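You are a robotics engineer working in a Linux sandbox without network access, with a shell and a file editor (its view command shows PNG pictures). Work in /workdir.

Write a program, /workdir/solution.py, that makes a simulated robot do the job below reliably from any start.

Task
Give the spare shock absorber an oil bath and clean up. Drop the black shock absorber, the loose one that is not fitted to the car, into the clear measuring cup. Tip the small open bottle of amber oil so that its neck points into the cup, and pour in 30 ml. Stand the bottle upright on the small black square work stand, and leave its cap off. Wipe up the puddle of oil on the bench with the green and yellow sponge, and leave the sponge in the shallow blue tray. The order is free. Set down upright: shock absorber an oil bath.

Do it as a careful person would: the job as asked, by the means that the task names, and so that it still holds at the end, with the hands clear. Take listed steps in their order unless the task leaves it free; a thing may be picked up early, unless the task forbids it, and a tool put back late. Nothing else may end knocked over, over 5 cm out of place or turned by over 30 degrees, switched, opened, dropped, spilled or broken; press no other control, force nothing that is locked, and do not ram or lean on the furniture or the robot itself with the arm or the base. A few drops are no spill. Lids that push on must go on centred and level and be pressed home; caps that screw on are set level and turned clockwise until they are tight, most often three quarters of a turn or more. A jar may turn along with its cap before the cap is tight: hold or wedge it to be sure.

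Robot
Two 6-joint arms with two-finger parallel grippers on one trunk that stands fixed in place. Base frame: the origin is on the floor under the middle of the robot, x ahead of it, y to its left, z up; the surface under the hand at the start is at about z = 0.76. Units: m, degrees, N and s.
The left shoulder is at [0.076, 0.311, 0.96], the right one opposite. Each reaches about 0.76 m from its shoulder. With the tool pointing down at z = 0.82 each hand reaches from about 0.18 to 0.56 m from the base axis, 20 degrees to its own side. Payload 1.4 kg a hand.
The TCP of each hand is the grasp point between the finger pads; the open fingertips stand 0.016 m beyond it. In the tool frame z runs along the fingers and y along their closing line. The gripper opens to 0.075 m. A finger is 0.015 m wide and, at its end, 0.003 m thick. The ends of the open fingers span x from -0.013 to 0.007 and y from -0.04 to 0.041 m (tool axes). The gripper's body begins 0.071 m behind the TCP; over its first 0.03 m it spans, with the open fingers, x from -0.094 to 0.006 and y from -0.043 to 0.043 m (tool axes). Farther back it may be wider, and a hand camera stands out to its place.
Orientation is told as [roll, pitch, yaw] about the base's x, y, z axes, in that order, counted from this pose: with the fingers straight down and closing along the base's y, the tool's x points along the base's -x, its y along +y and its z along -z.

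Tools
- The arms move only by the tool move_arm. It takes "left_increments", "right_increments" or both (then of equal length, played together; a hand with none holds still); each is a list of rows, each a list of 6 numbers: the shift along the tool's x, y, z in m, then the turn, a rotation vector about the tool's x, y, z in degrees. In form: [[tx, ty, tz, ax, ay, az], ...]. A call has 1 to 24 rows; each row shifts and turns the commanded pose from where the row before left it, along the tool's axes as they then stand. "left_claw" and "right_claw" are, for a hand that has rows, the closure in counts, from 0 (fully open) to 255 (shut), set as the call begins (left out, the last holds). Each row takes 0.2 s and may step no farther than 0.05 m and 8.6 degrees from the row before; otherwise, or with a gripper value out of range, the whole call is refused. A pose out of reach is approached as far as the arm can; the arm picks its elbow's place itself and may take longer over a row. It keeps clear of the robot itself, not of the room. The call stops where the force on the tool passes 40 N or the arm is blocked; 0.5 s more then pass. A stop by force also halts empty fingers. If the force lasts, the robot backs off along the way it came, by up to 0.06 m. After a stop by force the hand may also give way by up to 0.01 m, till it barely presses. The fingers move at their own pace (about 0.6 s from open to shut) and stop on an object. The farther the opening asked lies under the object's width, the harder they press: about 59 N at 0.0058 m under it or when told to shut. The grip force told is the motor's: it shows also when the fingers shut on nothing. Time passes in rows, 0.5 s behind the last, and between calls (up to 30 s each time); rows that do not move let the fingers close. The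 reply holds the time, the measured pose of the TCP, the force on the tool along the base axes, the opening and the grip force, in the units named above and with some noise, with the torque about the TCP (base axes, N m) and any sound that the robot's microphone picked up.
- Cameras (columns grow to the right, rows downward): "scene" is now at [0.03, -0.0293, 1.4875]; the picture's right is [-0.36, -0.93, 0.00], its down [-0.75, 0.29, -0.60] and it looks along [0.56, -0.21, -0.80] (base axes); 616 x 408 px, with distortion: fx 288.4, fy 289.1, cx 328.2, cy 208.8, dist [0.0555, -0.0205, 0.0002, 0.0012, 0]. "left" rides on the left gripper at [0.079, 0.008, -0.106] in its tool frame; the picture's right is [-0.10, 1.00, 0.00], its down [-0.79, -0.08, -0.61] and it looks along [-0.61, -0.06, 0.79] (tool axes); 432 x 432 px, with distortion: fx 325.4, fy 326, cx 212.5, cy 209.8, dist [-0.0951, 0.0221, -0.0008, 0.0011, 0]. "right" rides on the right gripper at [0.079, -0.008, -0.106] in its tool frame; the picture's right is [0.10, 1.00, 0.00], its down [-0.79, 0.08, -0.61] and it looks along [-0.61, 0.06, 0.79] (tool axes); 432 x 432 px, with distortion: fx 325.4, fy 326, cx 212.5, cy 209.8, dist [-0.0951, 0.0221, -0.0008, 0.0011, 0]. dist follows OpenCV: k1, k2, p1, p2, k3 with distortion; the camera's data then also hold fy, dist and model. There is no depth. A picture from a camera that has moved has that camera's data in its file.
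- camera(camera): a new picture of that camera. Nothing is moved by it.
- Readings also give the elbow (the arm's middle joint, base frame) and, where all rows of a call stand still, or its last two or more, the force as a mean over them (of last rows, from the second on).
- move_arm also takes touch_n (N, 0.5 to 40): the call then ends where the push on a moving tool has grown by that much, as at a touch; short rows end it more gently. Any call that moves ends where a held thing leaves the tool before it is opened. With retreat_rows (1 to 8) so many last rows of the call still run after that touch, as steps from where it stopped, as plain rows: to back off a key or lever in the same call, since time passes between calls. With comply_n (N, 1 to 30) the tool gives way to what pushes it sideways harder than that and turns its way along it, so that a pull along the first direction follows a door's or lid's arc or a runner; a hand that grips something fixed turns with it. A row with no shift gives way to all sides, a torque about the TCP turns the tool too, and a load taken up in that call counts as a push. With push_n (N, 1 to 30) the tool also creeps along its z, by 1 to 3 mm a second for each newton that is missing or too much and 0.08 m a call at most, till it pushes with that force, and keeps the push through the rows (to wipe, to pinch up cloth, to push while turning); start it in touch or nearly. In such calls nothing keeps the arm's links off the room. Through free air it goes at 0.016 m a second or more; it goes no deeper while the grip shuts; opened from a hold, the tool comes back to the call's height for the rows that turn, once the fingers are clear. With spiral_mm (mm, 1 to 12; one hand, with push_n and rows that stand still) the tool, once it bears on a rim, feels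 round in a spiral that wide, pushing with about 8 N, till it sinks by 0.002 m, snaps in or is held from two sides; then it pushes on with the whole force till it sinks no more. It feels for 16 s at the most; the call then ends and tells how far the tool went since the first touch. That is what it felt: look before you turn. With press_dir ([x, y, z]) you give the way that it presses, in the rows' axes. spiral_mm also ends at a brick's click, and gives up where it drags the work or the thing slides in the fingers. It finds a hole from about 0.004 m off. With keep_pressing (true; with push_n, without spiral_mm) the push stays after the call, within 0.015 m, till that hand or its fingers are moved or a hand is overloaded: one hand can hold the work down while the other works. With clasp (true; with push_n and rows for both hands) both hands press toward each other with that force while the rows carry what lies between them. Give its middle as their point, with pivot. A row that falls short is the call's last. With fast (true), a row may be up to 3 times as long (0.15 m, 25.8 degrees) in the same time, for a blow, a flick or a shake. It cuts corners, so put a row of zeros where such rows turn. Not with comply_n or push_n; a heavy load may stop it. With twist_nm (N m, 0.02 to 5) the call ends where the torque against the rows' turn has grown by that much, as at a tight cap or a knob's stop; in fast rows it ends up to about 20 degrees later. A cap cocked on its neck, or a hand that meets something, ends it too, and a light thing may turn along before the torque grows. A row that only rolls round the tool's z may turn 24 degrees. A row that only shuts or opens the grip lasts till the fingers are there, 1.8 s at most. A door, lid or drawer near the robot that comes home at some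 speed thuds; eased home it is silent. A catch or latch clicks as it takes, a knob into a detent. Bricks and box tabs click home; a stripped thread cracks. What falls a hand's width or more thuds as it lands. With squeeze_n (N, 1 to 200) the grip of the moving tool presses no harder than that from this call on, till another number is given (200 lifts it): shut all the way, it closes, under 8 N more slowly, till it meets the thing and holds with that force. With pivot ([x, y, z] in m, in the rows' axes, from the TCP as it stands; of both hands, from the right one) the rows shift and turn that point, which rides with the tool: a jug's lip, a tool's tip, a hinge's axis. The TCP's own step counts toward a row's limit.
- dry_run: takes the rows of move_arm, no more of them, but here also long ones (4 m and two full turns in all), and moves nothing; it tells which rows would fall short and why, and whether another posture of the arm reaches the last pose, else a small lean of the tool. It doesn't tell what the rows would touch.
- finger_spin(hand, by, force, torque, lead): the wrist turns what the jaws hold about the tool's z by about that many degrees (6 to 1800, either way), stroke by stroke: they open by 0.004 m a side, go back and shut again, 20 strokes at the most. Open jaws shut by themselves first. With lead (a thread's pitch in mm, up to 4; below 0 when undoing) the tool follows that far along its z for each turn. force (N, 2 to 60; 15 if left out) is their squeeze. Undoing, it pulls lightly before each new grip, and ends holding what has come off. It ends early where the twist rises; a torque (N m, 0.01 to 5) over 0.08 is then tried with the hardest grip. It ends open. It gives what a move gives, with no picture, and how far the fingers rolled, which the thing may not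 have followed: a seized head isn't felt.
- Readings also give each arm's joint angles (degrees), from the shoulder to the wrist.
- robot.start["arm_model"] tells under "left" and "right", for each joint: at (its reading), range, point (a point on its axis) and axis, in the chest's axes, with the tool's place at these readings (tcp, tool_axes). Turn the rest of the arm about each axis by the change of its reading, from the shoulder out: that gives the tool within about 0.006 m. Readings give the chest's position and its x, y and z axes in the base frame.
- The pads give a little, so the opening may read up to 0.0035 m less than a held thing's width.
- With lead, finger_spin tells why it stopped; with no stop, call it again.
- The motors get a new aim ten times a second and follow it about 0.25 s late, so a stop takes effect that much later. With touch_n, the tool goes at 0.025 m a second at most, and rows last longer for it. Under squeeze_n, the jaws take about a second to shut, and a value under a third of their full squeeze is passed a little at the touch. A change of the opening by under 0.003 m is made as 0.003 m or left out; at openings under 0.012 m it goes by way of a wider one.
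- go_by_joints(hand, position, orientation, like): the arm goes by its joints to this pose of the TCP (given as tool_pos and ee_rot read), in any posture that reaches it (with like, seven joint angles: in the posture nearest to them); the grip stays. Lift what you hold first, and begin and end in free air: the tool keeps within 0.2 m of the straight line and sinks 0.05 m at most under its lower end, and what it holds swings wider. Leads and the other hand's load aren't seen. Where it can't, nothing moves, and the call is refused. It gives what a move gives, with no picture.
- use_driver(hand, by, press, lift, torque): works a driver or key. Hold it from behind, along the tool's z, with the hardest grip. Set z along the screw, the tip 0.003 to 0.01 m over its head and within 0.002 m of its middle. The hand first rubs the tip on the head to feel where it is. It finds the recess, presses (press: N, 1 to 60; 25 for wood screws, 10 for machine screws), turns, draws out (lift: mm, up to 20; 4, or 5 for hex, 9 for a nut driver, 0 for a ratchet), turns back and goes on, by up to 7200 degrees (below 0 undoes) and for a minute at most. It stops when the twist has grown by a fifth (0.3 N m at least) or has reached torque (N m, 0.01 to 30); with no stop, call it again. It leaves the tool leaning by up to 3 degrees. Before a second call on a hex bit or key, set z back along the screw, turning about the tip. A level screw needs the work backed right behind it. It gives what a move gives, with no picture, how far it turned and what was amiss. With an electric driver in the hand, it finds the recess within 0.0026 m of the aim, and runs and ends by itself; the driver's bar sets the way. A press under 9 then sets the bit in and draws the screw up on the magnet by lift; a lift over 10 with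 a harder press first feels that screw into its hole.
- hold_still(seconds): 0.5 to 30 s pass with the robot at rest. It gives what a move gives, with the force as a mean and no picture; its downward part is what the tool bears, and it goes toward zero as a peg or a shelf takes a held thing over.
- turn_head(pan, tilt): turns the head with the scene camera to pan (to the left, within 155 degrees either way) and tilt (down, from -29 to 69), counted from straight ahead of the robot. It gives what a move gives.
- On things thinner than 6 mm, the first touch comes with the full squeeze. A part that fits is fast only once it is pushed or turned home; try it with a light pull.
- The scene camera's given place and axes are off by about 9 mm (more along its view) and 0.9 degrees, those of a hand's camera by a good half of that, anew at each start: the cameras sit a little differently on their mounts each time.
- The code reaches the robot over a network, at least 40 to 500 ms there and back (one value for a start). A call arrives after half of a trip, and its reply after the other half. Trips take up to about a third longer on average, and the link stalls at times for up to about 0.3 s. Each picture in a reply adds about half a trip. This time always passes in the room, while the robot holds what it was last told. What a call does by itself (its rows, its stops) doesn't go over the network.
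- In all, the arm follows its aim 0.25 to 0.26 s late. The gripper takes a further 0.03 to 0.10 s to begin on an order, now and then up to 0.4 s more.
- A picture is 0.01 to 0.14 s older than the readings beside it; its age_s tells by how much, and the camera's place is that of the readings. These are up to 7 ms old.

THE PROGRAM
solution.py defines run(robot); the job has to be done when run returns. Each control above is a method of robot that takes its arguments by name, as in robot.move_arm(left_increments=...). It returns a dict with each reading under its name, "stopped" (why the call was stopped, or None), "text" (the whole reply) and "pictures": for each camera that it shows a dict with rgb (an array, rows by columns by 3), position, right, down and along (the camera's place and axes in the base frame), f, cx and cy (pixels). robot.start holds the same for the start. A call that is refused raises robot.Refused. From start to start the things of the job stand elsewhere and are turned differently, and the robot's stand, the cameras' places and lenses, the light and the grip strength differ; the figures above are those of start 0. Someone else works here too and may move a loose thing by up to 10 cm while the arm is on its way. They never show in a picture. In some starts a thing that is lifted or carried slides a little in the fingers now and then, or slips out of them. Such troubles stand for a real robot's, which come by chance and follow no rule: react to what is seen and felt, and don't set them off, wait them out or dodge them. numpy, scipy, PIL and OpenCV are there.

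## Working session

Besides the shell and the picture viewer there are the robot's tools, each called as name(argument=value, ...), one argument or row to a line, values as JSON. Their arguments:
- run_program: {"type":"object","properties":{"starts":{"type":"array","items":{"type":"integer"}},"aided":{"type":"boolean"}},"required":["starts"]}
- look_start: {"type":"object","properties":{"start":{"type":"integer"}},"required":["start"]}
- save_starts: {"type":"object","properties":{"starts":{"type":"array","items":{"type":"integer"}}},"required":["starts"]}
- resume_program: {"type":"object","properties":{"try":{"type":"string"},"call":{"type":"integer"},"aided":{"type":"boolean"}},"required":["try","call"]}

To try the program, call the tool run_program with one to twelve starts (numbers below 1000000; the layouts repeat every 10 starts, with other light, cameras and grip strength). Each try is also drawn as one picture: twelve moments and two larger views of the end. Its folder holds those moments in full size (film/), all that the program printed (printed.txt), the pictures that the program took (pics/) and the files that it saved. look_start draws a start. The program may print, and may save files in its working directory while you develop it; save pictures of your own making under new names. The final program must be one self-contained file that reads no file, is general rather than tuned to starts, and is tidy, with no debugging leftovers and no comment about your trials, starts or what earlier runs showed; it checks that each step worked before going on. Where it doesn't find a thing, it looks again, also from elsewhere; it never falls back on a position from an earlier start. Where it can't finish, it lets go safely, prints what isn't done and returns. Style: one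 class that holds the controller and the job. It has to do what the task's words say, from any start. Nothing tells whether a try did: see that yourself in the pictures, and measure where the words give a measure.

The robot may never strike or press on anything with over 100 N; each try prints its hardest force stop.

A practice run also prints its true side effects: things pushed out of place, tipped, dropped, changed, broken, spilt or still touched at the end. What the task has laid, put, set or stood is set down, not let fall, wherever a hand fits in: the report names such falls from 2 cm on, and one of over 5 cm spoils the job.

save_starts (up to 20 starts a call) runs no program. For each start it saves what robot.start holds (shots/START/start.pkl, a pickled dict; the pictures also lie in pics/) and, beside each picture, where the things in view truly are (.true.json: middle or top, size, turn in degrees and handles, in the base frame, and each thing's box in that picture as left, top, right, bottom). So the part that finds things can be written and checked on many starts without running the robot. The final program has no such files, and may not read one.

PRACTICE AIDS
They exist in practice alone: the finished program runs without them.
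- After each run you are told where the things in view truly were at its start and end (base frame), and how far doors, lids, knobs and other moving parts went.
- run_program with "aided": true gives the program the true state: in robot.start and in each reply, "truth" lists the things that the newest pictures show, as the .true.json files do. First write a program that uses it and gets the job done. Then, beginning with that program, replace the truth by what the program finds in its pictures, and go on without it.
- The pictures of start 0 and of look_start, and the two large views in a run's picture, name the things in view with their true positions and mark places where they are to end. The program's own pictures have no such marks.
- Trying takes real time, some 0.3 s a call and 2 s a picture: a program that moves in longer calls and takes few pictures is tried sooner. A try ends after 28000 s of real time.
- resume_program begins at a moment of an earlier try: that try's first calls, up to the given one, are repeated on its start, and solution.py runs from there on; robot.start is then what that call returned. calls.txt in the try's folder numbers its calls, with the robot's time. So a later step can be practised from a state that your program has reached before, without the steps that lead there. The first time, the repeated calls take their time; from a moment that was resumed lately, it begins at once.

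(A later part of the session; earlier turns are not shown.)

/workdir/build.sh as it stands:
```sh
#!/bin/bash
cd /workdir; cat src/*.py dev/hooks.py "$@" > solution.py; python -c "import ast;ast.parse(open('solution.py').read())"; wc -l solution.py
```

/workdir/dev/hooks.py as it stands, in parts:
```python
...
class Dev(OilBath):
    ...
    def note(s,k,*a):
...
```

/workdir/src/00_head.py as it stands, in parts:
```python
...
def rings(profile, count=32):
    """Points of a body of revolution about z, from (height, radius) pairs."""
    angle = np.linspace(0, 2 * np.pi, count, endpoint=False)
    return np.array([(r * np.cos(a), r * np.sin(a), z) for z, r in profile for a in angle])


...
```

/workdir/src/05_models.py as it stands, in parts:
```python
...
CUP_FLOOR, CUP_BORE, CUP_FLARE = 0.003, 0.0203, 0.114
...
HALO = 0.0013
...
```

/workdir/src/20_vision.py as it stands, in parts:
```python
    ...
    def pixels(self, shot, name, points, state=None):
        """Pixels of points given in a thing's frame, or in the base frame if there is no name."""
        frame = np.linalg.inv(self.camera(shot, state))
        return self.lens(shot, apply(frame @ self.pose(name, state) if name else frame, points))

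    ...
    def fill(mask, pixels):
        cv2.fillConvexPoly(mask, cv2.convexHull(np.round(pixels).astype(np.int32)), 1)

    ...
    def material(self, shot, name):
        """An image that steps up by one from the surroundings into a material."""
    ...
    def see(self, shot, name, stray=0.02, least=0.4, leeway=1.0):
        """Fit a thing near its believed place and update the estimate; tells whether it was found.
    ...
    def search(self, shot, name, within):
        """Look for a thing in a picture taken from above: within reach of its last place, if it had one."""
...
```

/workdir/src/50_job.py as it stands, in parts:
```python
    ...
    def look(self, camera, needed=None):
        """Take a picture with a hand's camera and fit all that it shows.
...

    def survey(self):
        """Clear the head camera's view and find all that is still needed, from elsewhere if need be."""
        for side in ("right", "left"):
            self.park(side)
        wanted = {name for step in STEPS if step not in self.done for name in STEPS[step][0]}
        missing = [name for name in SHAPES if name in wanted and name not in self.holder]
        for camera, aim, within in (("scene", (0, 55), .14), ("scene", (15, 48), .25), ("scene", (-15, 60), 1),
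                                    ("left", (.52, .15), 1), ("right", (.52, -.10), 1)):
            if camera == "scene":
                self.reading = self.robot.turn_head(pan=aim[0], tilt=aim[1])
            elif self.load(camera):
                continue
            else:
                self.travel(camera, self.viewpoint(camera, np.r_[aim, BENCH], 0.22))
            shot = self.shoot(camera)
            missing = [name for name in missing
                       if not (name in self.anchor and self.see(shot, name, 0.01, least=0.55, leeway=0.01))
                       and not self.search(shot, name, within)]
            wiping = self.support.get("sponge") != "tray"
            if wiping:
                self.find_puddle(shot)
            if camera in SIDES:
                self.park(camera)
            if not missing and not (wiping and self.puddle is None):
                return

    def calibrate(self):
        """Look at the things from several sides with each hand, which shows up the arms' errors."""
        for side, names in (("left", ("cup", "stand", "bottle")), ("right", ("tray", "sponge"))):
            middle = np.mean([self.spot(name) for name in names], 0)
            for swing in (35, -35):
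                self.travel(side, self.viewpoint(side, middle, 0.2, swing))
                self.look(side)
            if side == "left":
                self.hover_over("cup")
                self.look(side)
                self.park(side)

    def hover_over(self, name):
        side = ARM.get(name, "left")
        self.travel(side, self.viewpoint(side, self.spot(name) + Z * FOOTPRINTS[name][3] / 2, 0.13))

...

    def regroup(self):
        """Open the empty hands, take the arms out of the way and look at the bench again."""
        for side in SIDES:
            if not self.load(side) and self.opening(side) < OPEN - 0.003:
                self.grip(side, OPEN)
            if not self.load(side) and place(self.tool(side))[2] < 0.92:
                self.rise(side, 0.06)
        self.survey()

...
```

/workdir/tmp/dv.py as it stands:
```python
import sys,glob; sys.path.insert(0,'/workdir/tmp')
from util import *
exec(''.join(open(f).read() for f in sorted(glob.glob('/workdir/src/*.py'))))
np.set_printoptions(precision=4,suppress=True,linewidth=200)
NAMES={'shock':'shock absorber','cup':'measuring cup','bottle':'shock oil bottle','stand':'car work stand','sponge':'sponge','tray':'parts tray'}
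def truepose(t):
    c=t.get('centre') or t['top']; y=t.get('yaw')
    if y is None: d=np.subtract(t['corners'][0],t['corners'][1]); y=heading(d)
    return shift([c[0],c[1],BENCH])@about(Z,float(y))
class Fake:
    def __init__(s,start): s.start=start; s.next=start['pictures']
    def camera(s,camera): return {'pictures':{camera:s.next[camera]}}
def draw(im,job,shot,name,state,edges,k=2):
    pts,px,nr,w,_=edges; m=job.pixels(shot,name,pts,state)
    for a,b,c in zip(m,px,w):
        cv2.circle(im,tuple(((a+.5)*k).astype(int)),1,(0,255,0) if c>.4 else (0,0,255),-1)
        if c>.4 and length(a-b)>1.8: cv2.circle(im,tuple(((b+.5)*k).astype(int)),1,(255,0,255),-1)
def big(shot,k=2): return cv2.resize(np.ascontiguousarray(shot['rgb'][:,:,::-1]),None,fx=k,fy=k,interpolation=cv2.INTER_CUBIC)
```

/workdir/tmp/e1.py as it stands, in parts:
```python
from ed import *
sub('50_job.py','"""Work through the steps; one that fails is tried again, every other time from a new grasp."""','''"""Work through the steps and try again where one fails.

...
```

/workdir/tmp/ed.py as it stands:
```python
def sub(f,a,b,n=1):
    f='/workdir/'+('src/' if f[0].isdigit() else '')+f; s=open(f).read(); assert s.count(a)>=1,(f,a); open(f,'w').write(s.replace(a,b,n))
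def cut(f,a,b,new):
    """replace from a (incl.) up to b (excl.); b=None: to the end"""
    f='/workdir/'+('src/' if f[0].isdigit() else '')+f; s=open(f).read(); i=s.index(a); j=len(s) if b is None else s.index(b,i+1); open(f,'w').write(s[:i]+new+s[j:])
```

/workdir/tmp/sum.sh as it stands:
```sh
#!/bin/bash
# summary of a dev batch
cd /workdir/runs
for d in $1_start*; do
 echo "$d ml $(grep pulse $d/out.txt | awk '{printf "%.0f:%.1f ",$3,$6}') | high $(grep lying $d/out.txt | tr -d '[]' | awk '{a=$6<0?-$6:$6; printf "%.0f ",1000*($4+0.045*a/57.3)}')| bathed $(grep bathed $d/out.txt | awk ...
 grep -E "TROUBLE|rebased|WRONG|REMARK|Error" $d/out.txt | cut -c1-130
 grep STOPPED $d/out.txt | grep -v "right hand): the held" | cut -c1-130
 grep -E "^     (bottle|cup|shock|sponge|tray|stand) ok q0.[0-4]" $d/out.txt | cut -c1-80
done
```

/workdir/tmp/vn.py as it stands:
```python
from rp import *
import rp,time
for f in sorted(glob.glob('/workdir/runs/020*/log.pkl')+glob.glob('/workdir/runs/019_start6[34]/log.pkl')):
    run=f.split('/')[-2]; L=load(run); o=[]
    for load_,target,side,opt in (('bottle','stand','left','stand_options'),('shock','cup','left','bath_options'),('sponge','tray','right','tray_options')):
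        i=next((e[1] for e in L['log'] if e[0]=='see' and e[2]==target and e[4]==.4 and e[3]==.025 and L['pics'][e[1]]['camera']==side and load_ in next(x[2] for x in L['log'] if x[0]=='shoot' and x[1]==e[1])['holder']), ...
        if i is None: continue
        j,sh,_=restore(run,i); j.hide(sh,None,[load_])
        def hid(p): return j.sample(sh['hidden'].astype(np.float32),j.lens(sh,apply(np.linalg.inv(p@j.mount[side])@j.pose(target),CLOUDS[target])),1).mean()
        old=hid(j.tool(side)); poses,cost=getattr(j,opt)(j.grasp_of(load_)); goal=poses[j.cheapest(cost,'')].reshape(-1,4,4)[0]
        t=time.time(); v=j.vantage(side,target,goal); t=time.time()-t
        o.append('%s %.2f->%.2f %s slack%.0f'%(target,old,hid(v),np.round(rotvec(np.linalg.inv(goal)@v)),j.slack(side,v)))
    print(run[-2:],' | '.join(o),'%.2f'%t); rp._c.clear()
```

View /workdir/tmp/a.png

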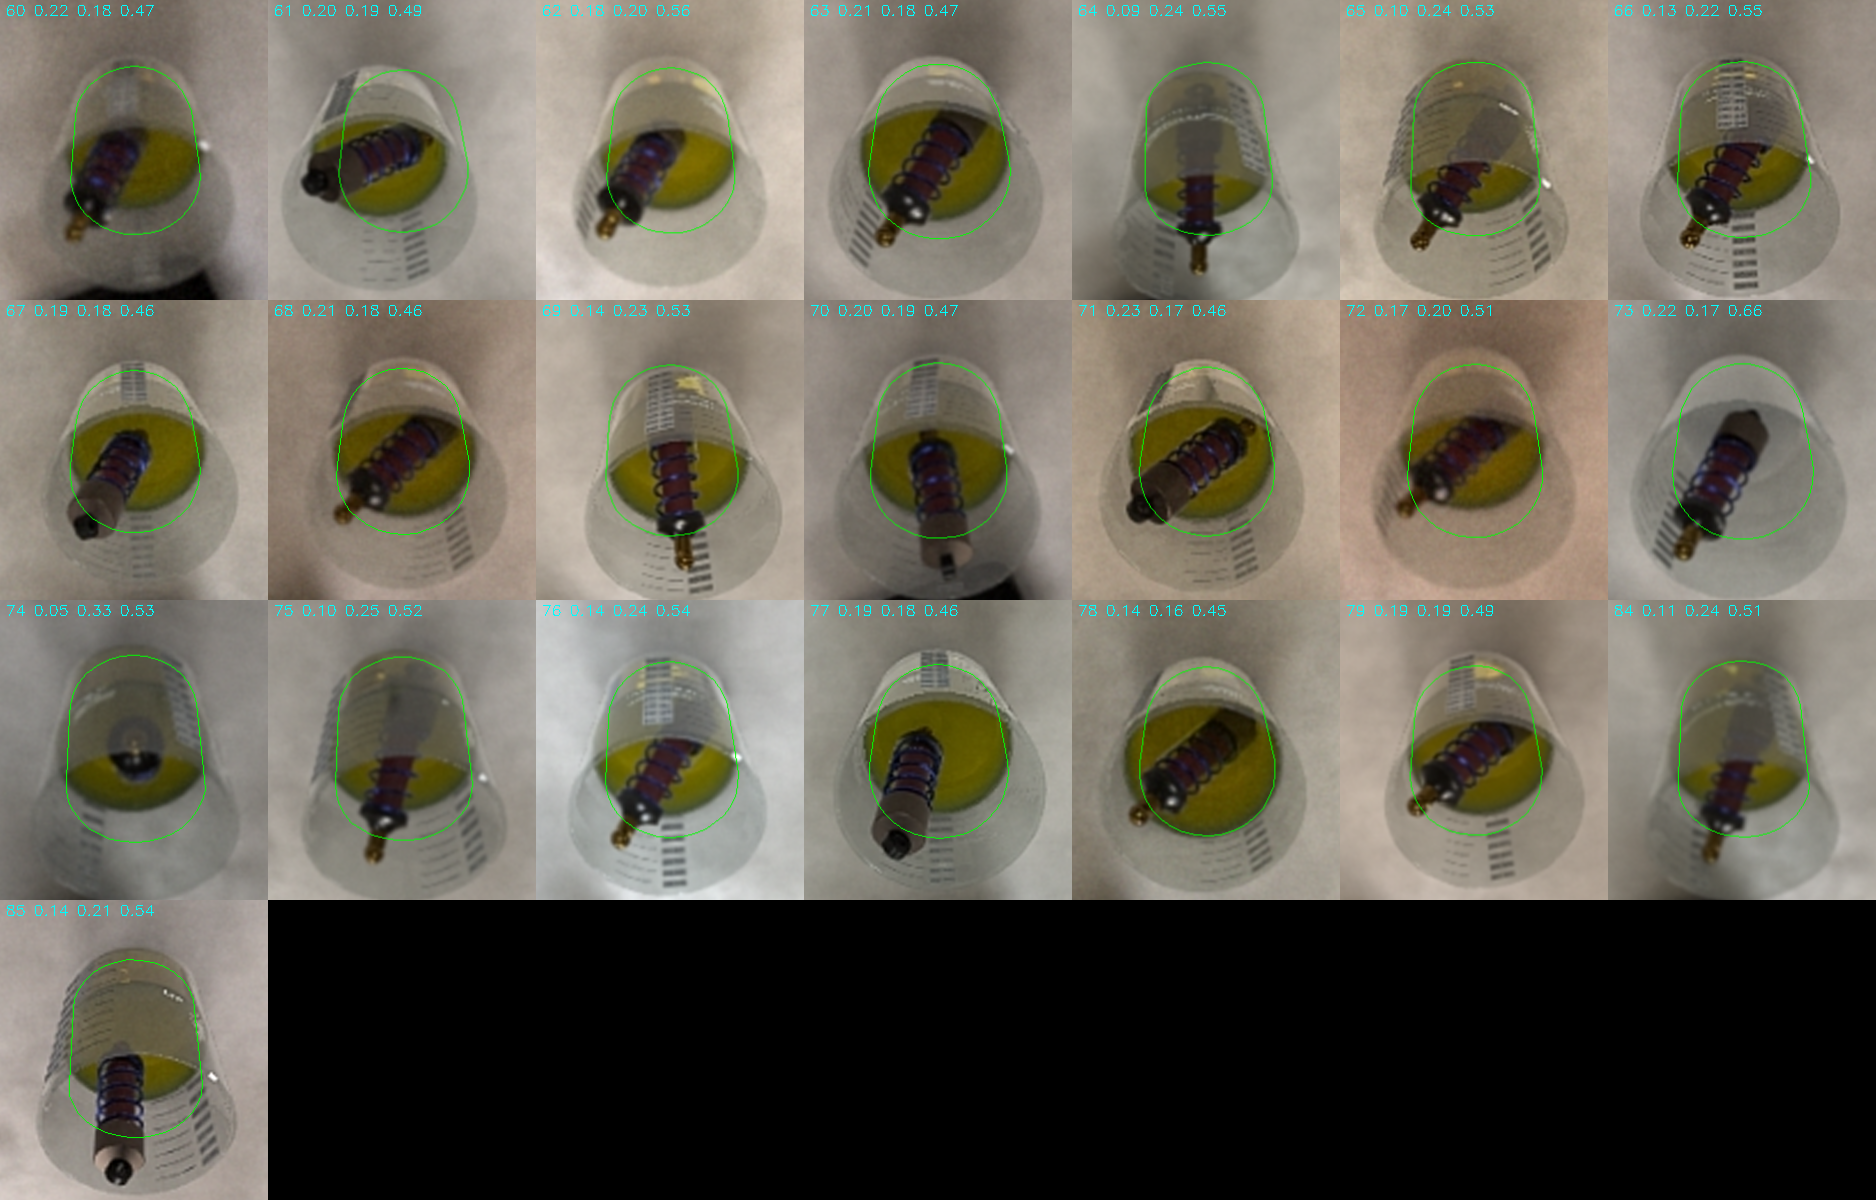

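```bash
cd /workdir/tmp && python - <<'E'
from ed import *
cut('50_job.py','''        self.hover_over("cup")
        shot = self.look("left")
        inside''','    def regroup','''        for swing in (0, 40, -40):
            self.hover_over("cup", swing)
            shot = self.look("left")
            inside = np.zeros(shot["gripper"].shape, np.uint8)
            self.fill(inside, self.pixels(shot, "cup", rings([(CUP_FLOOR, CUP_BORE), (0.04, CUP_BORE)])))
            self.note("bathed", self.material(shot, "black")[inside > 0].mean())
            if self.material(shot, "black")[inside > 0].mean() > 0.03:
                return
        raise RuntimeError("the shock absorber is not to be seen in the cup")

''')
sub('50_job.py','''    def hover_over(self, name):''','''    def hover_over(self, name, swing=0.0):''')
sub('50_job.py','FOOTPRINTS[name][3] / 2, 0.13))','FOOTPRINTS[name][3] / 2, 0.13, swing))')
cut('50_job.py','''            missing = [name for name in missing
''','            wiping =','''            missing = [name for name in missing if not self.find(shot, name, within)]
''')
sub('50_job.py','''    def survey(self):''','''    def find(self, shot, name, within):
        """Tell whether a picture from above shows a thing: where it was, or else somewhere on the bench."""
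        plain = name in self.anchor and self.support.get(name) != "cup"
        return plain and self.see(shot, name, 0.01, least=0.55, leeway=0.01) or self.search(shot, name, within)

    def survey(self):''')
E
cd ..
./build.sh; sed -i 's/e\[3\]==.025/e[3] in(.02,.025)/' tmp/vn.py; timeout 100 python tmp/t3.py 5 60 2>&1 | tail -15
```

```text
1437 solution.py
5 bottle [ 6. -4.] [ 0.72 -0.02] bottle there is no free way to take the bottle
44 {(np.str_('bottle'), 'bottle'): 1}
```

run_program(
  starts=[80,81,82,83,86,87,88,89,93,94,95,73],
  aided=true,
)

```text
start 80: the program ran to its end; ended at 249 s after 149 calls; force stops 0; side effects: none; picture: runs/021_start80/film.png
truly, at the start (base frame, m): shock absorber middle [0.368, 0.114, 0.768], turned 28.0 degrees; measuring cup middle [0.504, 0.145, 0.79], turned 62.0 degrees; shock oil bottle middle [0.584, -0.058, 0.814], turned -125.0 degrees; car work stand top [0.62, 0.1, 0.81], turned 180.0 degrees; sponge middle [0.422, -0.133, 0.776]; parts tray middle [0.564, -0.188, 0.77], turned 76.0 degrees; motor wire middle [0.651, -0.412, 0.762], turned -80.0 degrees; battery pack middle [0.655, -0.17, 0.771], turned -94.0 degrees; motor wire middle [0.686, -0.412, 0.762], turned -90.0 degrees; electric motor middle [0.755, -0.32, 0.787], turned -90.0 degrees; battery pack middle [0.725, -0.16, 0.771], turned -87.0 degrees; electric motor middle [0.755, -0.38, 0.787], turned -90.0 degrees; oil bottle cap middle [0.66, -0.02, 0.768], turned -90.0 degrees; car work stand middle [0.62, 0.1, 0.785], turned -90.0 degrees; charger mode dial middle [0.831, -0.235, 0.81], turned to 0.0 degrees (shut 0.0, open 120.0)
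truly, at the end (base frame, m): shock absorber middle [0.505, 0.143, 0.788], turned 123.0 degrees; measuring cup middle [0.504, 0.145, 0.79], turned 62.0 degrees; shock oil bottle middle [0.629, 0.102, 0.864], turned -78.0 degrees; car work stand top [0.62, 0.1, 0.81], turned 180.0 degrees; sponge middle [0.568, -0.193, 0.78]; parts tray middle [0.566, -0.192, 0.77], turned 77.0 degrees
truly, parts that move: charger mode dial turns from 0 (shut) to 120 (open) degrees: 0 at the start, 0 to 0 on the way, 0 at the end; front left car wheel turns from 0 (shut) to 360 (open) degrees: -0 at the start, -0 to -0 on the way, -0 at the end; left steering hub turns from -18 (shut) to 18 (open) degrees: -0 at the start, -0 to -0 on the way, -0 at the end; front suspension arm turns from 0 (shut) to 6 (open) degrees: -0 at the start, -0 to -0 on the way, -0 at the end; front suspension arm turns from 0 (shut) to 6 (open) degrees: -0 at the start, -0 to -0 on the way, -0 at the end; right steering hub turns from -18 (shut) to 18 (open) degrees: -0 at the start, -0 to -0 on the way, -0 at the end; front right car wheel turns from 0 (shut) to 360 (open) degrees: -0 at the start, -0 to -0 on the way, -0 at the end; kitchen scale tare button slides from 0 (shut) to 2 (open) mm: -0 at the start, -0 to -0 on the way, -0 at the end

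start 81: the program ran to its end; ended at 271 s after 141 calls; force stops 0; side effects: none; picture: runs/021_start81/film.png
truly, at the start (base frame, m): shock absorber middle [0.545, 0.268, 0.768], turned -149.0 degrees; measuring cup middle [0.442, 0.188, 0.79], turned 85.0 degrees; shock oil bottle middle [0.62, 0.008, 0.814], turned 174.0 degrees; car work stand top [0.67, 0.15, 0.81], turned -180.0 degrees; sponge middle [0.434, -0.069, 0.776]; parts tray middle [0.593, -0.101, 0.77], turned -51.0 degrees; motor wire middle [0.701, -0.362, 0.762], turned -80.0 degrees; motor wire middle [0.736, -0.362, 0.762], turned -90.0 degrees; solder reel middle [0.715, -0.456, 0.772], turned -90.0 degrees; battery pack middle [0.705, -0.12, 0.771], turned -94.0 degrees; electric motor middle [0.805, -0.33, 0.787], turned -90.0 degrees; electric motor middle [0.805, -0.27, 0.787], turned -90.0 degrees; battery pack middle [0.775, -0.11, 0.771], turned -87.0 degrees; car work stand middle [0.67, 0.15, 0.785], turned -90.0 degrees
truly, at the end (base frame, m): shock absorber middle [0.441, 0.186, 0.788], turned 84.0 degrees; measuring cup middle [0.442, 0.188, 0.79], turned 85.0 degrees; shock oil bottle middle [0.667, 0.146, 0.864], turned -174.0 degrees; car work stand top [0.67, 0.15, 0.81], turned 180.0 degrees; sponge middle [0.587, -0.099, 0.78]; parts tray middle [0.586, -0.1, 0.77], turned -52.0 degrees
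truly, parts that move: front left car wheel turns from 0 (shut) to 360 (open) degrees: -0 at the start, -0 to -0 on the way, -0 at the end; left steering hub turns from -18 (shut) to 18 (open) degrees: -0 at the start, -0 to -0 on the way, -0 at the end; front suspension arm turns from 0 (shut) to 6 (open) degrees: -0 at the start, -0 to -0 on the way, -0 at the end; front suspension arm turns from 0 (shut) to 6 (open) degrees: -0 at the start, -0 to -0 on the way, -0 at the end; front right car wheel turns from 0 (shut) to 360 (open) degrees: -0 at the start, -0 to -0 on the way, -0 at the end; right steering hub turns from -18 (shut) to 18 (open) degrees: -0 at the start, -0 to -0 on the way, -0 at the end; charger mode dial turns from 0 (shut) to 120 (open) degrees: 0 at the start, 0 to 0 on the way, 0 at the end; charger start key slides from 0 (shut) to 2 (open) mm: -0 at the start, -0 to -0 on the way, -0 at the end

start 82: the program ran to its end; ended at 253 s after 139 calls; force stops 0; side effects: none; picture: runs/021_start82/film.png
truly, at the start (base frame, m): shock absorber middle [0.506, 0.197, 0.768], turned -7.0 degrees; measuring cup middle [0.558, 0.275, 0.79], turned 0.0 degrees; shock oil bottle middle [0.575, -0.028, 0.814], turned 178.0 degrees; car work stand top [0.67, 0.1, 0.81], turned 180.0 degrees; sponge middle [0.421, -0.134, 0.776]; parts tray middle [0.549, -0.167, 0.77], turned -51.0 degrees
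truly, at the end (base frame, m): shock absorber middle [0.555, 0.268, 0.788], turned -62.0 degrees; measuring cup middle [0.556, 0.271, 0.79], turned -1.0 degrees; shock oil bottle middle [0.667, 0.098, 0.864], turned -164.0 degrees; car work stand top [0.67, 0.1, 0.81], turned 180.0 degrees; sponge middle [0.549, -0.16, 0.78]; parts tray middle [0.547, -0.161, 0.77], turned -53.0 degrees
truly, parts that move: front left car wheel turns from 0 (shut) to 360 (open) degrees: -0 at the start, -0 to -0 on the way, -0 at the end; front suspension arm turns from 0 (shut) to 6 (open) degrees: -0 at the start, -0 to -0 on the way, -0 at the end; front suspension arm turns from 0 (shut) to 6 (open) degrees: -0 at the start, -0 to -0 on the way, -0 at the end; front right car wheel turns from 0 (shut) to 360 (open) degrees: -0 at the start, -0 to -0 on the way, -0 at the end; right steering hub turns from -18 (shut) to 18 (open) degrees: -0 at the start, -0 to -0 on the way, -0 at the end; left steering hub turns from -18 (shut) to 18 (open) degrees: -0 at the start, -0 to -0 on the way, -0 at the end; charger mode dial turns from 0 (shut) to 120 (open) degrees: 0 at the start, 0 to 0 on the way, 0 at the end; charger start key slides from 0 (shut) to 2 (open) mm: -0 at the start, -0 to -0 on the way, -0 at the end

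start 83: the program ran to its end; ended at 290 s after 175 calls; force stops 0; side effects: none; picture: runs/021_start83/film.png
truly, at the start (base frame, m): shock absorber middle [0.381, 0.145, 0.768], turned 108.0 degrees; measuring cup middle [0.497, 0.216, 0.79], turned -168.0 degrees; shock oil bottle middle [0.521, 0.111, 0.814], turned -24.0 degrees; car work stand top [0.62, 0.1, 0.81], turned 180.0 degrees; sponge middle [0.428, -0.181, 0.776]; parts tray middle [0.555, -0.15, 0.77], turned -167.0 degrees; battery pack middle [0.655, -0.17, 0.771], turned -94.0 degrees; solder reel middle [0.665, -0.506, 0.772], turned -90.0 degrees; electric motor middle [0.755, -0.32, 0.787], turned -90.0 degrees; battery pack middle [0.725, -0.16, 0.771], turned -87.0 degrees; electric motor middle [0.755, -0.38, 0.787], turned -90.0 degrees; oil bottle cap middle [0.66, -0.02, 0.768], turned -90.0 degrees; soldering iron middle [0.75, -0.538, 0.794], turned -90.0 degrees; charger mode dial middle [0.831, -0.235, 0.81], turned to 0.0 degrees (shut 0.0, open 120.0); car work stand middle [0.62, 0.1, 0.785], turned -90.0 degrees
truly, at the end (base frame, m): shock absorber middle [0.501, 0.205, 0.794], turned -30.0 degrees; measuring cup middle [0.497, 0.216, 0.79], turned -168.0 degrees; shock oil bottle middle [0.619, 0.103, 0.864], turned -65.0 degrees; car work stand top [0.62, 0.1, 0.81], turned 180.0 degrees; sponge middle [0.557, -0.147, 0.78]; parts tray middle [0.557, -0.147, 0.77], turned -168.0 degrees
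truly, parts that move: charger mode dial turns from 0 (shut) to 120 (open) degrees: 0 at the start, 0 to 0 on the way, 0 at the end; front left car wheel turns from 0 (shut) to 360 (open) degrees: -0 at the start, -0 to -0 on the way, -0 at the end; front suspension arm turns from 0 (shut) to 6 (open) degrees: -0 at the start, -0 to -0 on the way, -0 at the end; front suspension arm turns from 0 (shut) to 6 (open) degrees: -0 at the start, -0 to -0 on the way, -0 at the end; front right car wheel turns from 0 (shut) to 360 (open) degrees: -0 at the start, -0 to -0 on the way, -0 at the end; left steering hub turns from -18 (shut) to 18 (open) degrees: -0 at the start, -0 to -0 on the way, -0 at the end; right steering hub turns from -18 (shut) to 18 (open) degrees: -0 at the start, -0 to -0 on the way, -0 at the end; charger start key slides from 0 (shut) to 2 (open) mm: -0 at the start, -0 to -0 on the way, -0 at the end
seat_sponge: the sponge still rests on the rim
seat_sponge: the sponge still rests on the rim
seat_sponge: the sponge still rests on the rim
Not done: the sponge does not lie flat in the tray.

start 86: the program ran to its end; ended at 313 s after 160 calls; force stops 0; side effects: none; picture: runs/021_start86/film.png
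truly, at the start (base frame, m): shock absorber middle [0.466, 0.08, 0.768], turned -9.0 degrees; measuring cup middle [0.569, 0.163, 0.79], turned 62.0 degrees; shock oil bottle middle [0.652, -0.041, 0.814], turned 143.0 degrees; car work stand top [0.72, 0.05, 0.81], turned 180.0 degrees; sponge middle [0.482, -0.202, 0.776]; parts tray middle [0.653, -0.199, 0.77], turned 38.0 degrees
truly, at the end (base frame, m): shock absorber middle [0.573, 0.164, 0.788], turned 2.0 degrees; measuring cup middle [0.571, 0.162, 0.79], turned 62.0 degrees; shock oil bottle middle [0.715, 0.051, 0.864], turned 173.0 degrees; car work stand top [0.72, 0.05, 0.81], turned 180.0 degrees; sponge middle [0.659, -0.203, 0.78]; parts tray middle [0.658, -0.201, 0.77], turned 39.0 degrees
truly, parts that move: front left car wheel turns from 0 (shut) to 360 (open) degrees: -0 at the start, -0 to -0 on the way, -0 at the end; front suspension arm turns from 0 (shut) to 6 (open) degrees: -0 at the start, -0 to -0 on the way, -0 at the end; front suspension arm turns from 0 (shut) to 6 (open) degrees: -0 at the start, -0 to -0 on the way, -0 at the end; front right car wheel turns from 0 (shut) to 360 (open) degrees: -0 at the start, -0 to -0 on the way, -0 at the end; right steering hub turns from -18 (shut) to 18 (open) degrees: -0 at the start, -0 to -0 on the way, -0 at the end; kitchen scale tare button slides from 0 (shut) to 2 (open) mm: -0 at the start, -0 to -0 on the way, -0 at the end; left steering hub turns from -18 (shut) to 18 (open) degrees: -0 at the start, -0 to -0 on the way, -0 at the end; charger mode dial turns from 0 (shut) to 120 (open) degrees: 0 at the start, 0 to 0 on the way, 0 at the end
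bathe_shock: the shock is not where it was expected

start 87: the program ran to its end; ended at 266 s after 132 calls; force stops 0; side effects: none; picture: runs/021_start87/film.png
truly, at the start (base frame, m): shock absorber middle [0.379, 0.201, 0.768], turned 53.0 degrees; measuring cup middle [0.49, 0.159, 0.79], turned -122.0 degrees; shock oil bottle middle [0.508, -0.114, 0.814], turned -109.0 degrees; car work stand top [0.62, 0.1, 0.81], turned 180.0 degrees; sponge middle [0.389, -0.087, 0.776]; parts tray middle [0.458, -0.22, 0.77], turned -108.0 degrees
truly, at the end (base frame, m): shock absorber middle [0.492, 0.148, 0.793], turned 136.0 degrees; measuring cup middle [0.49, 0.157, 0.79], turned -122.0 degrees; shock oil bottle middle [0.619, 0.097, 0.864], turned -55.0 degrees; car work stand top [0.62, 0.1, 0.81], turned 180.0 degrees; sponge middle [0.46, -0.224, 0.78]; parts tray middle [0.458, -0.223, 0.77], turned -108.0 degrees
truly, parts that move: front left car wheel turns from 0 (shut) to 360 (open) degrees: -0 at the start, -0 to -0 on the way, -0 at the end; front suspension arm turns from 0 (shut) to 6 (open) degrees: -0 at the start, -0 to -0 on the way, -0 at the end; front suspension arm turns from 0 (shut) to 6 (open) degrees: -0 at the start, -0 to -0 on the way, -0 at the end; front right car wheel turns from 0 (shut) to 360 (open) degrees: -0 at the start, -0 to -0 on the way, -0 at the end; left steering hub turns from -18 (shut) to 18 (open) degrees: -0 at the start, -0 to -0 on the way, -0 at the end; charger mode dial turns from 0 (shut) to 120 (open) degrees: 0 at the start, 0 to 0 on the way, 0 at the end; motor shaft turns from 0 (shut) to 360 (open) degrees: 0 at the start, 0 to 0 on the way, 0 at the end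; charger start key slides from 0 (shut) to 2 (open) mm: -0 at the start, -0 to -0 on the way, -0 at the end

start 88: the program ran to its end; ended at 242 s after 142 calls; force stops 0; side effects: none; picture: runs/021_start88/film.png
truly, at the start (base frame, m): shock absorber middle [0.387, 0.299, 0.768], turned -100.0 degrees; measuring cup middle [0.494, 0.248, 0.79], turned -74.0 degrees; shock oil bottle middle [0.565, 0.025, 0.814], turned -147.0 degrees; car work stand top [0.62, 0.15, 0.81], turned 180.0 degrees; sponge middle [0.436, -0.04, 0.776]; parts tray middle [0.52, -0.2, 0.77], turned -157.0 degrees; motor wire middle [0.651, -0.362, 0.762], turned -80.0 degrees; motor wire middle [0.686, -0.362, 0.762], turned -90.0 degrees; battery pack middle [0.655, -0.12, 0.771], turned -94.0 degrees; electric motor middle [0.755, -0.27, 0.787], turned -90.0 degrees; electric motor middle [0.755, -0.33, 0.787], turned -90.0 degrees; battery pack middle [0.725, -0.11, 0.771], turned -87.0 degrees; car work stand middle [0.62, 0.15, 0.785], turned -90.0 degrees; soldering iron middle [0.75, -0.488, 0.794], turned -90.0 degrees; soldering iron rest middle [0.75, -0.52, 0.781], turned -90.0 degrees; oil bottle cap middle [0.66, 0.03, 0.768], turned -90.0 degrees
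truly, at the end (base frame, m): shock absorber middle [0.496, 0.246, 0.788], turned -46.0 degrees; measuring cup middle [0.494, 0.248, 0.79], turned -75.0 degrees; shock oil bottle middle [0.618, 0.15, 0.864], turned -113.0 degrees; car work stand top [0.62, 0.15, 0.81], turned -180.0 degrees; sponge middle [0.517, -0.2, 0.781]; parts tray middle [0.517, -0.2, 0.77], turned -158.0 degrees
truly, parts that move: front left car wheel turns from 0 (shut) to 360 (open) degrees: -0 at the start, -0 to -0 on the way, -0 at the end; left steering hub turns from -18 (shut) to 18 (open) degrees: -0 at the start, -0 to -0 on the way, -0 at the end; front suspension arm turns from 0 (shut) to 6 (open) degrees: -0 at the start, -0 to -0 on the way, -0 at the end; front suspension arm turns from 0 (shut) to 6 (open) degrees: -0 at the start, -0 to -0 on the way, -0 at the end; right steering hub turns from -18 (shut) to 18 (open) degrees: -0 at the start, -0 to -0 on the way, -0 at the end; front right car wheel turns from 0 (shut) to 360 (open) degrees: -0 at the start, -0 to -0 on the way, -0 at the end; kitchen scale tare button slides from 0 (shut) to 2 (open) mm: -0 at the start, -0 to -0 on the way, -0 at the end; charger mode dial turns from 0 (shut) to 120 (open) degrees: 0 at the start, 0 to 0 on the way, 0 at the end

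start 89: the program ran to its end; ended at 282 s after 149 calls; force stops 0; side effects: none; picture: runs/021_start89/film.png
truly, at the start (base frame, m): shock absorber middle [0.436, 0.103, 0.768], turned -36.0 degrees; measuring cup middle [0.537, 0.173, 0.79], turned 72.0 degrees; shock oil bottle middle [0.635, -0.054, 0.814], turned -162.0 degrees; car work stand top [0.67, 0.05, 0.81], turned 180.0 degrees; sponge middle [0.426, -0.165, 0.776]; parts tray middle [0.592, -0.305, 0.77], turned 67.0 degrees
truly, at the end (base frame, m): shock absorber middle [0.541, 0.168, 0.788], turned -42.0 degrees; measuring cup middle [0.539, 0.17, 0.79], turned 72.0 degrees; shock oil bottle middle [0.671, 0.051, 0.864], turned 174.0 degrees; car work stand top [0.67, 0.05, 0.81], turned 180.0 degrees; sponge middle [0.593, -0.31, 0.78]; parts tray middle [0.591, -0.31, 0.77], turned 67.0 degrees
truly, parts that move: front left car wheel turns from 0 (shut) to 360 (open) degrees: -0 at the start, -0 to -0 on the way, -0 at the end; front suspension arm turns from 0 (shut) to 6 (open) degrees: -0 at the start, -0 to -0 on the way, -0 at the end; front suspension arm turns from 0 (shut) to 6 (open) degrees: -0 at the start, -0 to -0 on the way, -0 at the end; front right car wheel turns from 0 (shut) to 360 (open) degrees: -0 at the start, -0 to -0 on the way, -0 at the end; right steering hub turns from -18 (shut) to 18 (open) degrees: -0 at the start, -0 to -0 on the way, -0 at the end; left steering hub turns from -18 (shut) to 18 (open) degrees: -0 at the start, -0 to -0 on the way, -0 at the end; charger mode dial turns from 0 (shut) to 120 (open) degrees: 0 at the start, 0 to 0 on the way, 0 at the end; motor shaft turns from 0 (shut) to 360 (open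) degrees: -0 at the start, -0 to -0 on the way, 0 at the end

start 93: the program ran to its end; ended at 220 s after 134 calls; force stops 0; side effects: none; picture: runs/021_start93/film.png
truly, at the start (base frame, m): shock absorber middle [0.381, 0.145, 0.768], turned 108.0 degrees; measuring cup middle [0.497, 0.216, 0.79], turned -168.0 degrees; shock oil bottle middle [0.521, 0.111, 0.814], turned -24.0 degrees; car work stand top [0.62, 0.1, 0.81], turned 180.0 degrees; sponge middle [0.428, -0.181, 0.776]; parts tray middle [0.555, -0.15, 0.77], turned -167.0 degrees
truly, at the end (base frame, m): shock absorber middle [0.497, 0.206, 0.793], turned -62.0 degrees; measuring cup middle [0.497, 0.216, 0.79], turned -168.0 degrees; shock oil bottle middle [0.615, 0.103, 0.864], turned -66.0 degrees; car work stand top [0.62, 0.1, 0.81], turned 180.0 degrees; sponge middle [0.553, -0.146, 0.78]; parts tray middle [0.553, -0.148, 0.77], turned -168.0 degrees
truly, parts that move: front left car wheel turns from 0 (shut) to 360 (open) degrees: -0 at the start, -0 to -0 on the way, -0 at the end; front suspension arm turns from 0 (shut) to 6 (open) degrees: -0 at the start, -0 to -0 on the way, -0 at the end; front suspension arm turns from 0 (shut) to 6 (open) degrees: -0 at the start, -0 to -0 on the way, -0 at the end; front right car wheel turns from 0 (shut) to 360 (open) degrees: -0 at the start, -0 to -0 on the way, -0 at the end; left steering hub turns from -18 (shut) to 18 (open) degrees: -0 at the start, -0 to -0 on the way, -0 at the end; right steering hub turns from -18 (shut) to 18 (open) degrees: -0 at the start, -0 to -0 on the way, -0 at the end; charger mode dial turns from 0 (shut) to 120 (open) degrees: 0 at the start, 0 to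 0 on the way, 0 at the end; charger start key slides from 0 (shut) to 2 (open) mm: -0 at the start, -0 to -0 on the way, -0 at the end

start 94: the program ran to its end; ended at 284 s after 142 calls; force stops 0; side effects: none; picture: runs/021_start94/film.png
truly, at the start (base frame, m): shock absorber middle [0.467, 0.166, 0.768], turned 20.0 degrees; measuring cup middle [0.585, 0.138, 0.79], turned -154.0 degrees; shock oil bottle middle [0.64, -0.057, 0.814], turned -15.0 degrees; car work stand top [0.72, 0.05, 0.81], turned 180.0 degrees; sponge middle [0.466, -0.14, 0.776]; parts tray middle [0.621, -0.187, 0.77], turned 110.0 degrees
truly, at the end (base frame, m): shock absorber middle [0.587, 0.14, 0.787], turned 55.0 degrees; measuring cup middle [0.585, 0.138, 0.79], turned -154.0 degrees; shock oil bottle middle [0.708, 0.055, 0.864], turned 14.0 degrees; car work stand top [0.72, 0.05, 0.81], turned 180.0 degrees; sponge middle [0.622, -0.198, 0.78]; parts tray middle [0.62, -0.198, 0.77], turned 111.0 degrees
truly, parts that move: front left car wheel turns from 0 (shut) to 360 (open) degrees: -0 at the start, -0 to -0 on the way, -0 at the end; front suspension arm turns from 0 (shut) to 6 (open) degrees: -0 at the start, -0 to -0 on the way, -0 at the end; front suspension arm turns from 0 (shut) to 6 (open) degrees: -0 at the start, -0 to -0 on the way, -0 at the end; front right car wheel turns from 0 (shut) to 360 (open) degrees: -0 at the start, -0 to -0 on the way, -0 at the end; right steering hub turns from -18 (shut) to 18 (open) degrees: -0 at the start, -0 to -0 on the way, -0 at the end; left steering hub turns from -18 (shut) to 18 (open) degrees: -0 at the start, -0 to -0 on the way, -0 at the end; front suspension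 arm turns from 0 (shut) to 6 (open) degrees: -0 at the start, -0 to -0 on the way, -0 at the end; charger mode dial turns from 0 (shut) to 120 (open) degrees: 0 at the start, 0 to 0 on the way, 0 at the end

start 95: the program ran to its end; ended at 256 s after 136 calls; force stops 0; side effects: none; picture: runs/021_start95/film.png
truly, at the start (base frame, m): shock absorber middle [0.473, 0.273, 0.768], turned -126.0 degrees; measuring cup middle [0.614, 0.314, 0.79], turned 127.0 degrees; shock oil bottle middle [0.655, 0.027, 0.814], turned -92.0 degrees; car work stand top [0.72, 0.15, 0.81], turned 180.0 degrees; sponge middle [0.547, -0.027, 0.776]; parts tray middle [0.632, -0.148, 0.77], turned 164.0 degrees; solder reel middle [0.765, -0.456, 0.772], turned -90.0 degrees; battery pack middle [0.755, -0.12, 0.771], turned -94.0 degrees
truly, at the end (base frame, m): shock absorber middle [0.536, 0.328, 0.768], turned -127.0 degrees; measuring cup middle [0.614, 0.314, 0.79], turned 127.0 degrees; shock oil bottle middle [0.717, 0.15, 0.864], turned -83.0 degrees; car work stand top [0.72, 0.15, 0.81], turned 180.0 degrees; sponge middle [0.633, -0.14, 0.78]; parts tray middle [0.632, -0.142, 0.77], turned 164.0 degrees
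truly, parts that move: front left car wheel turns from 0 (shut) to 360 (open) degrees: -0 at the start, -0 to -0 on the way, -0 at the end; front suspension arm turns from 0 (shut) to 6 (open) degrees: -0 at the start, -0 to -0 on the way, -0 at the end; front suspension arm turns from 0 (shut) to 6 (open) degrees: -0 at the start, -0 to -0 on the way, -0 at the end; front right car wheel turns from 0 (shut) to 360 (open) degrees: -0 at the start, -0 to -0 on the way, -0 at the end; right steering hub turns from -18 (shut) to 18 (open) degrees: -0 at the start, -0 to -0 on the way, -0 at the end; charger mode dial turns from 0 (shut) to 120 (open) degrees: 0 at the start, 0 to 0 on the way, 0 at the end; front suspension arm turns from 0 (shut) to 6 (open) degrees: -0 at the start, -0 to -0 on the way, -0 at the end; motor shaft turns from 0 (shut) to 360 (open) degrees: -0 at the start, -0 to -0 on the way, 0 at the end
bathe_shock: the shock is not where it was expected
bathe_shock: there is no free way to take the shock
bathe_shock: there is no free way to take the shock
bathe_shock: there is no free way to take the shock
bathe_shock: there is no free way to take the shock
bathe_shock: there is no free way to take the shock
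Not done: the shock absorber is not in the cup.

start 73: the program ran to its end; ended at 288 s after 164 calls; force stops 0; side effects: none; picture: runs/021_start73/film.png
truly, at the start (base frame, m): shock absorber middle [0.381, 0.145, 0.768], turned 108.0 degrees; measuring cup middle [0.497, 0.216, 0.79], turned -168.0 degrees; shock oil bottle middle [0.521, 0.111, 0.814], turned -24.0 degrees; car work stand top [0.62, 0.1, 0.81], turned 180.0 degrees; sponge middle [0.428, -0.181, 0.776]; parts tray middle [0.555, -0.15, 0.77], turned -167.0 degrees; battery pack middle [0.655, -0.17, 0.771], turned -94.0 degrees; motor wire middle [0.686, -0.412, 0.762], turned -90.0 degrees; solder reel middle [0.665, -0.506, 0.772], turned -90.0 degrees; electric motor middle [0.755, -0.32, 0.787], turned -90.0 degrees; battery pack middle [0.725, -0.16, 0.771], turned -87.0 degrees; electric motor middle [0.755, -0.38, 0.787], turned -90.0 degrees; oil bottle cap middle [0.66, -0.02, 0.768], turned -90.0 degrees; car work stand middle [0.62, 0.1, 0.785], turned -90.0 degrees; charger mode dial middle [0.831, -0.235, 0.81], turned to 0.0 degrees (shut 0.0, open 120.0)
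truly, at the end (base frame, m): shock absorber middle [0.499, 0.213, 0.788], turned -17.0 degrees; measuring cup middle [0.497, 0.216, 0.79], turned -168.0 degrees; shock oil bottle middle [0.619, 0.101, 0.864], turned -60.0 degrees; car work stand top [0.62, 0.1, 0.81], turned -180.0 degrees; sponge middle [0.555, -0.147, 0.78]; parts tray middle [0.555, -0.147, 0.77], turned -169.0 degrees
truly, parts that move: charger mode dial turns from 0 (shut) to 120 (open) degrees: 0 at the start, 0 to 0 on the way, 0 at the end; front left car wheel turns from 0 (shut) to 360 (open) degrees: -0 at the start, -0 to -0 on the way, -0 at the end; front suspension arm turns from 0 (shut) to 6 (open) degrees: -0 at the start, -0 to -0 on the way, -0 at the end; left steering hub turns from -18 (shut) to 18 (open) degrees: -0 at the start, -0 to -0 on the way, -0 at the end; front suspension arm turns from 0 (shut) to 6 (open) degrees: -0 at the start, -0 to -0 on the way, -0 at the end; right steering hub turns from -18 (shut) to 18 (open) degrees: -0 at the start, -0 to -0 on the way, -0 at the end; front right car wheel turns from 0 (shut) to 360 (open) degrees: -0 at the start, -0 to -0 on the way, -0 at the end; charger start key slides from 0 (shut) to 2 (open) mm: -0 at the start, -0 to -0 on the way, -0 at the end
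seat_sponge: the sponge still rests on the rim
pour: the bottle is not where it was expected
```

```bash
cd /workdir && tmp/sum.sh 021 | cut -c1-150; cd tmp; grep -n -B3 "lying" ../runs/021_start83/out.txt | grep -v "^--" | cut -c1-110; sed -n '/^== bathe_shock/,$p' ../runs/021_start95/out.txt | head -14 | cut -c1-150;  grep -B4 -A12 "TROUBLE.*bottle" ../runs/021_start73/out.txt | cut -c1-120
```

```text
021_start73 ml 74:0.0 79:0.0 84:0.0 89:4.2 95:18.2 95:29.7  | high 20 23 23 24 13 | bathed 0.2021 
  TROUBLE RuntimeError('the sponge still rests on the rim')
  TROUBLE RuntimeError('the bottle is not where it was expected')
     bottle ok q0.49 s0.25 u6.74 e(-8 -3 0)
021_start80 ml 74:0.0 79:0.0 84:0.0 89:6.6 95:19.2 95:30.8  | high 19 21 7 | bathed 0.2077 
     shock ok q0.41 s0.10 u1.59 e(5 2 2)
     shock ok q0.41 s0.13 u2.12 e(5 4 3)
     shock ok q0.45 s0.12 u0.13 e(4 3 -0)
021_start81 ml 74:0.0 79:0.0 84:1.1 92:14.2 93:28.5 90:30.0  | high 21 22 6 | bathed 0.2451 
     shock ok q0.48 s0.06 u0.20 e(-15 6 -1)
021_start82 ml 74:0.0 79:0.0 84:0.0 89:4.8 95:18.3 95:30.7  | high 17 19 6 | bathed 0.17 
021_start83 ml 73:0.0 77:0.0 82:0.0 87:3.2 94:16.7 94:29.7  | high 20 23 17 18 18 15 17 | bathed 0.2077 
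  TROUBLE RuntimeError('the sponge still rests on the rim')
  TROUBLE RuntimeError('the sponge still rests on the rim')
  TROUBLE RuntimeError('the sponge still rests on the rim')
     shock ok q0.46 s0.59 u1.42 e(-7 3 -1)
021_start86 ml 75:0.0 79:0.0 84:0.0 89:4.7 96:19.6 94:27.0 93:29.5  | high 19 22 8 | bathed 0.1225 
  TROUBLE RuntimeError('the shock is not where it was expected')
     tray ok q0.43 s0.25 u0.54 e(13 6 0) y1
021_start87 ml 74:0.0 79:0.0 84:0.0 89:1.9 96:14.8 98:29.2  | high 20 20 8 | bathed 0.1966 
021_start88 ml 74:0.0 79:0.0 83:0.0 88:8.9 92:15.5 92:25.9 90:27.8 90:30.2  | high 20 22 13 | bathed 0.1967 
021_start89 ml 74:0.0 79:0.0 84:0.0 89:0.0 94:6.9 99:23.4 96:26.9 96:29.0 96:30.4  | high 19 20 8 | bathed 0.0568 
021_start93 ml 73:0.0 77:0.0 82:0.0 87:6.0 93:18.7 93:30.7  | high 20 22 14 | bathed 0.2066 
     bottle ok q0.41 s0.27 u0.52 e(-6 -5 0)
     stand ok q0.48 s0.42 u1.66 e(-9 -6 0)
021_start94 ml 74:0.0 79:0.0 84:0.0 89:0.9 96:12.9 99:29.0 94:30.4  | high 19 22 7 | bathed 0.1232 
021_start95 ml 75:0.0 80:0.0 85:0.0 90:0.6 97:13.5 99:28.5 95:29.9  | high 19 22 8 | bathed 
  TROUBLE RuntimeError('the shock is not where it was expected')
  TROUBLE RuntimeError('there is no free way to take the shock')
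  TROUBLE RuntimeError('there is no free way to take the shock')
  TROUBLE RuntimeError('there is no free way to take the shock')
  TROUBLE RuntimeError('there is no free way to take the shock')
  TROUBLE RuntimeError('there is no free way to take the shock')
     cup ok q0.49 s0.05 u0.54 e(-8 -1 0)
77-#13 right t=89.9
78-     sponge ok q0.99 s2.18 u5.95 e(-10 -3 3)
79-     tray ok q0.72 s0.16 u0.48 e(-6 -1 0) y-0
80:  lying [-0.0018 -0.0005  0.015 ] [0.8891 6.8632]
88-#15 right t=100.9
89-     sponge ok q0.98 s0.22 u0.55 e(-12 -5 7)
90-     tray ok q0.80 s0.11 u0.12 e(-5 -2 0) y-0
91:  lying [-0.0049 -0.0016  0.019 ] [1.0285 4.9669]
92-#16 right t=112.6
93-     sponge ok q0.98 s1.21 u1.00 e(-12 -4 10)
94-     tray ok q0.86 s0.06 u0.34 e(-4 -1 0) y-0
95:  lying [-0.0091 -0.0021  0.0138] [ 0.8115 -3.7502]
207-#47 right t=249.2
208-     sponge ok q0.97 s0.00 u0.01 e(-12 -6 10)
209-     tray ok q0.75 s0.12 u0.12 e(-4 -3 0) y-1
210:  lying [-0.0099 -0.0024  0.0147] [ 0.4897 -4.3348]
211-#48 right t=260.8
212-     sponge ok q0.97 s1.50 u1.25 e(-12 -8 11)
213-     tray ok q0.78 s0.04 u0.12 e(-3 -4 0) y-1
214:  lying [-0.01   -0.002   0.0148] [ 0.786 -3.857]
219-#50 right t=271.6
220-     sponge ok q0.98 s0.06 u0.16 e(-11 -6 9)
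221-     tray ok q0.75 s0.04 u0.13 e(-4 -3 0) y-1
222:  lying [-0.0085 -0.002   0.0133] [ 0.06   -2.6284]
223-#51 right t=282.9
224-     sponge ok q0.98 s1.43 u1.17 e(-11 -8 10)
225-     tray ok q0.72 s0.01 u0.12 e(-3 -4 0) y-1
226:  lying [-0.0096 -0.0018  0.0144] [ 0.3492 -3.4654]
== bathe_shock 223.9
#42 left t=230.1
     left ok q0.65 s0.04 u0.04 
     shock ok q0.82 s0.06 u2.86 e(-7 1 0) y-9
#43 left t=234.4
     left ok q0.64 s0.04 u0.04 
     shock NO q0.00 s0.00 e(-70 -54 0) y-8
     shock NO q0.00 s0.00 e(-70 -54 0) y-8
  TROUBLE RuntimeError('the shock is not where it was expected')
== regroup 234.4
#44 scene t=245.3
     shock NO q0.00 s0.00 e(-70 -54 0) y-8
  search shock (0.86, array([0.5287, 0.3288])) (0.0, array([0.3841, 0.2772]))
     shock ok q0.93 s0.06 u0.06 e(-8 1 0) y-9
#18 left t=125.3
     left ok q0.73 s0.16 u0.16 
     bottle NO q0.37 s0.01 e(-7 -4 0)
     bottle NO q0.37 s0.03 e(-7 -4 0)
  TROUBLE RuntimeError('the bottle is not where it was expected')
== regroup 125.3
#19 scene t=130.8
     stand ok q0.85 s0.01 u0.03 e(-10 -3 0)
     shock ok q0.87 s0.01 u0.01 e(-7 -5 0) y-8
     bottle ok q0.66 s0.01 u0.06 e(-7 -4 0)
     cup ok q1.00 s0.00 u0.05 e(-8 -4 0)
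== pour 130.8
#20 left t=135.1
     left ok q0.74 s0.12 u0.12 
     bottle ok q0.49 s0.25 u6.74 e(-8 -3 0)
     stand NO q0.57 s0.25 e(-11 -1 0)
     cup ok q0.93 s0.13 u1.60 e(-7 -2 0)
```

```bash
cd /workdir/tmp && python rp.py 021_start83:15,16+021_start93:16+021_start88:16+021_start80:16+021_start82:16 sponge,tray 2.6 240
```

```text
021_start83 15 sponge True [0.98 0.22]
021_start83 15 tray True [0.8  0.11]
021_start83 16 sponge True [0.98 1.21]
021_start83 16 tray True [0.86 0.06]
021_start93 16 sponge True [0.97 0.73]
021_start93 16 tray True [0.71 0.08]
021_start88 16 sponge True [0.99 0.55]
021_start88 16 tray True [0.81 0.06]
021_start80 16 sponge True [0.99 0.16]
021_start80 16 tray True [0.82 0.05]
021_start82 16 sponge True [1.   0.09]
021_start82 16 tray True [0.84 0.03]
```

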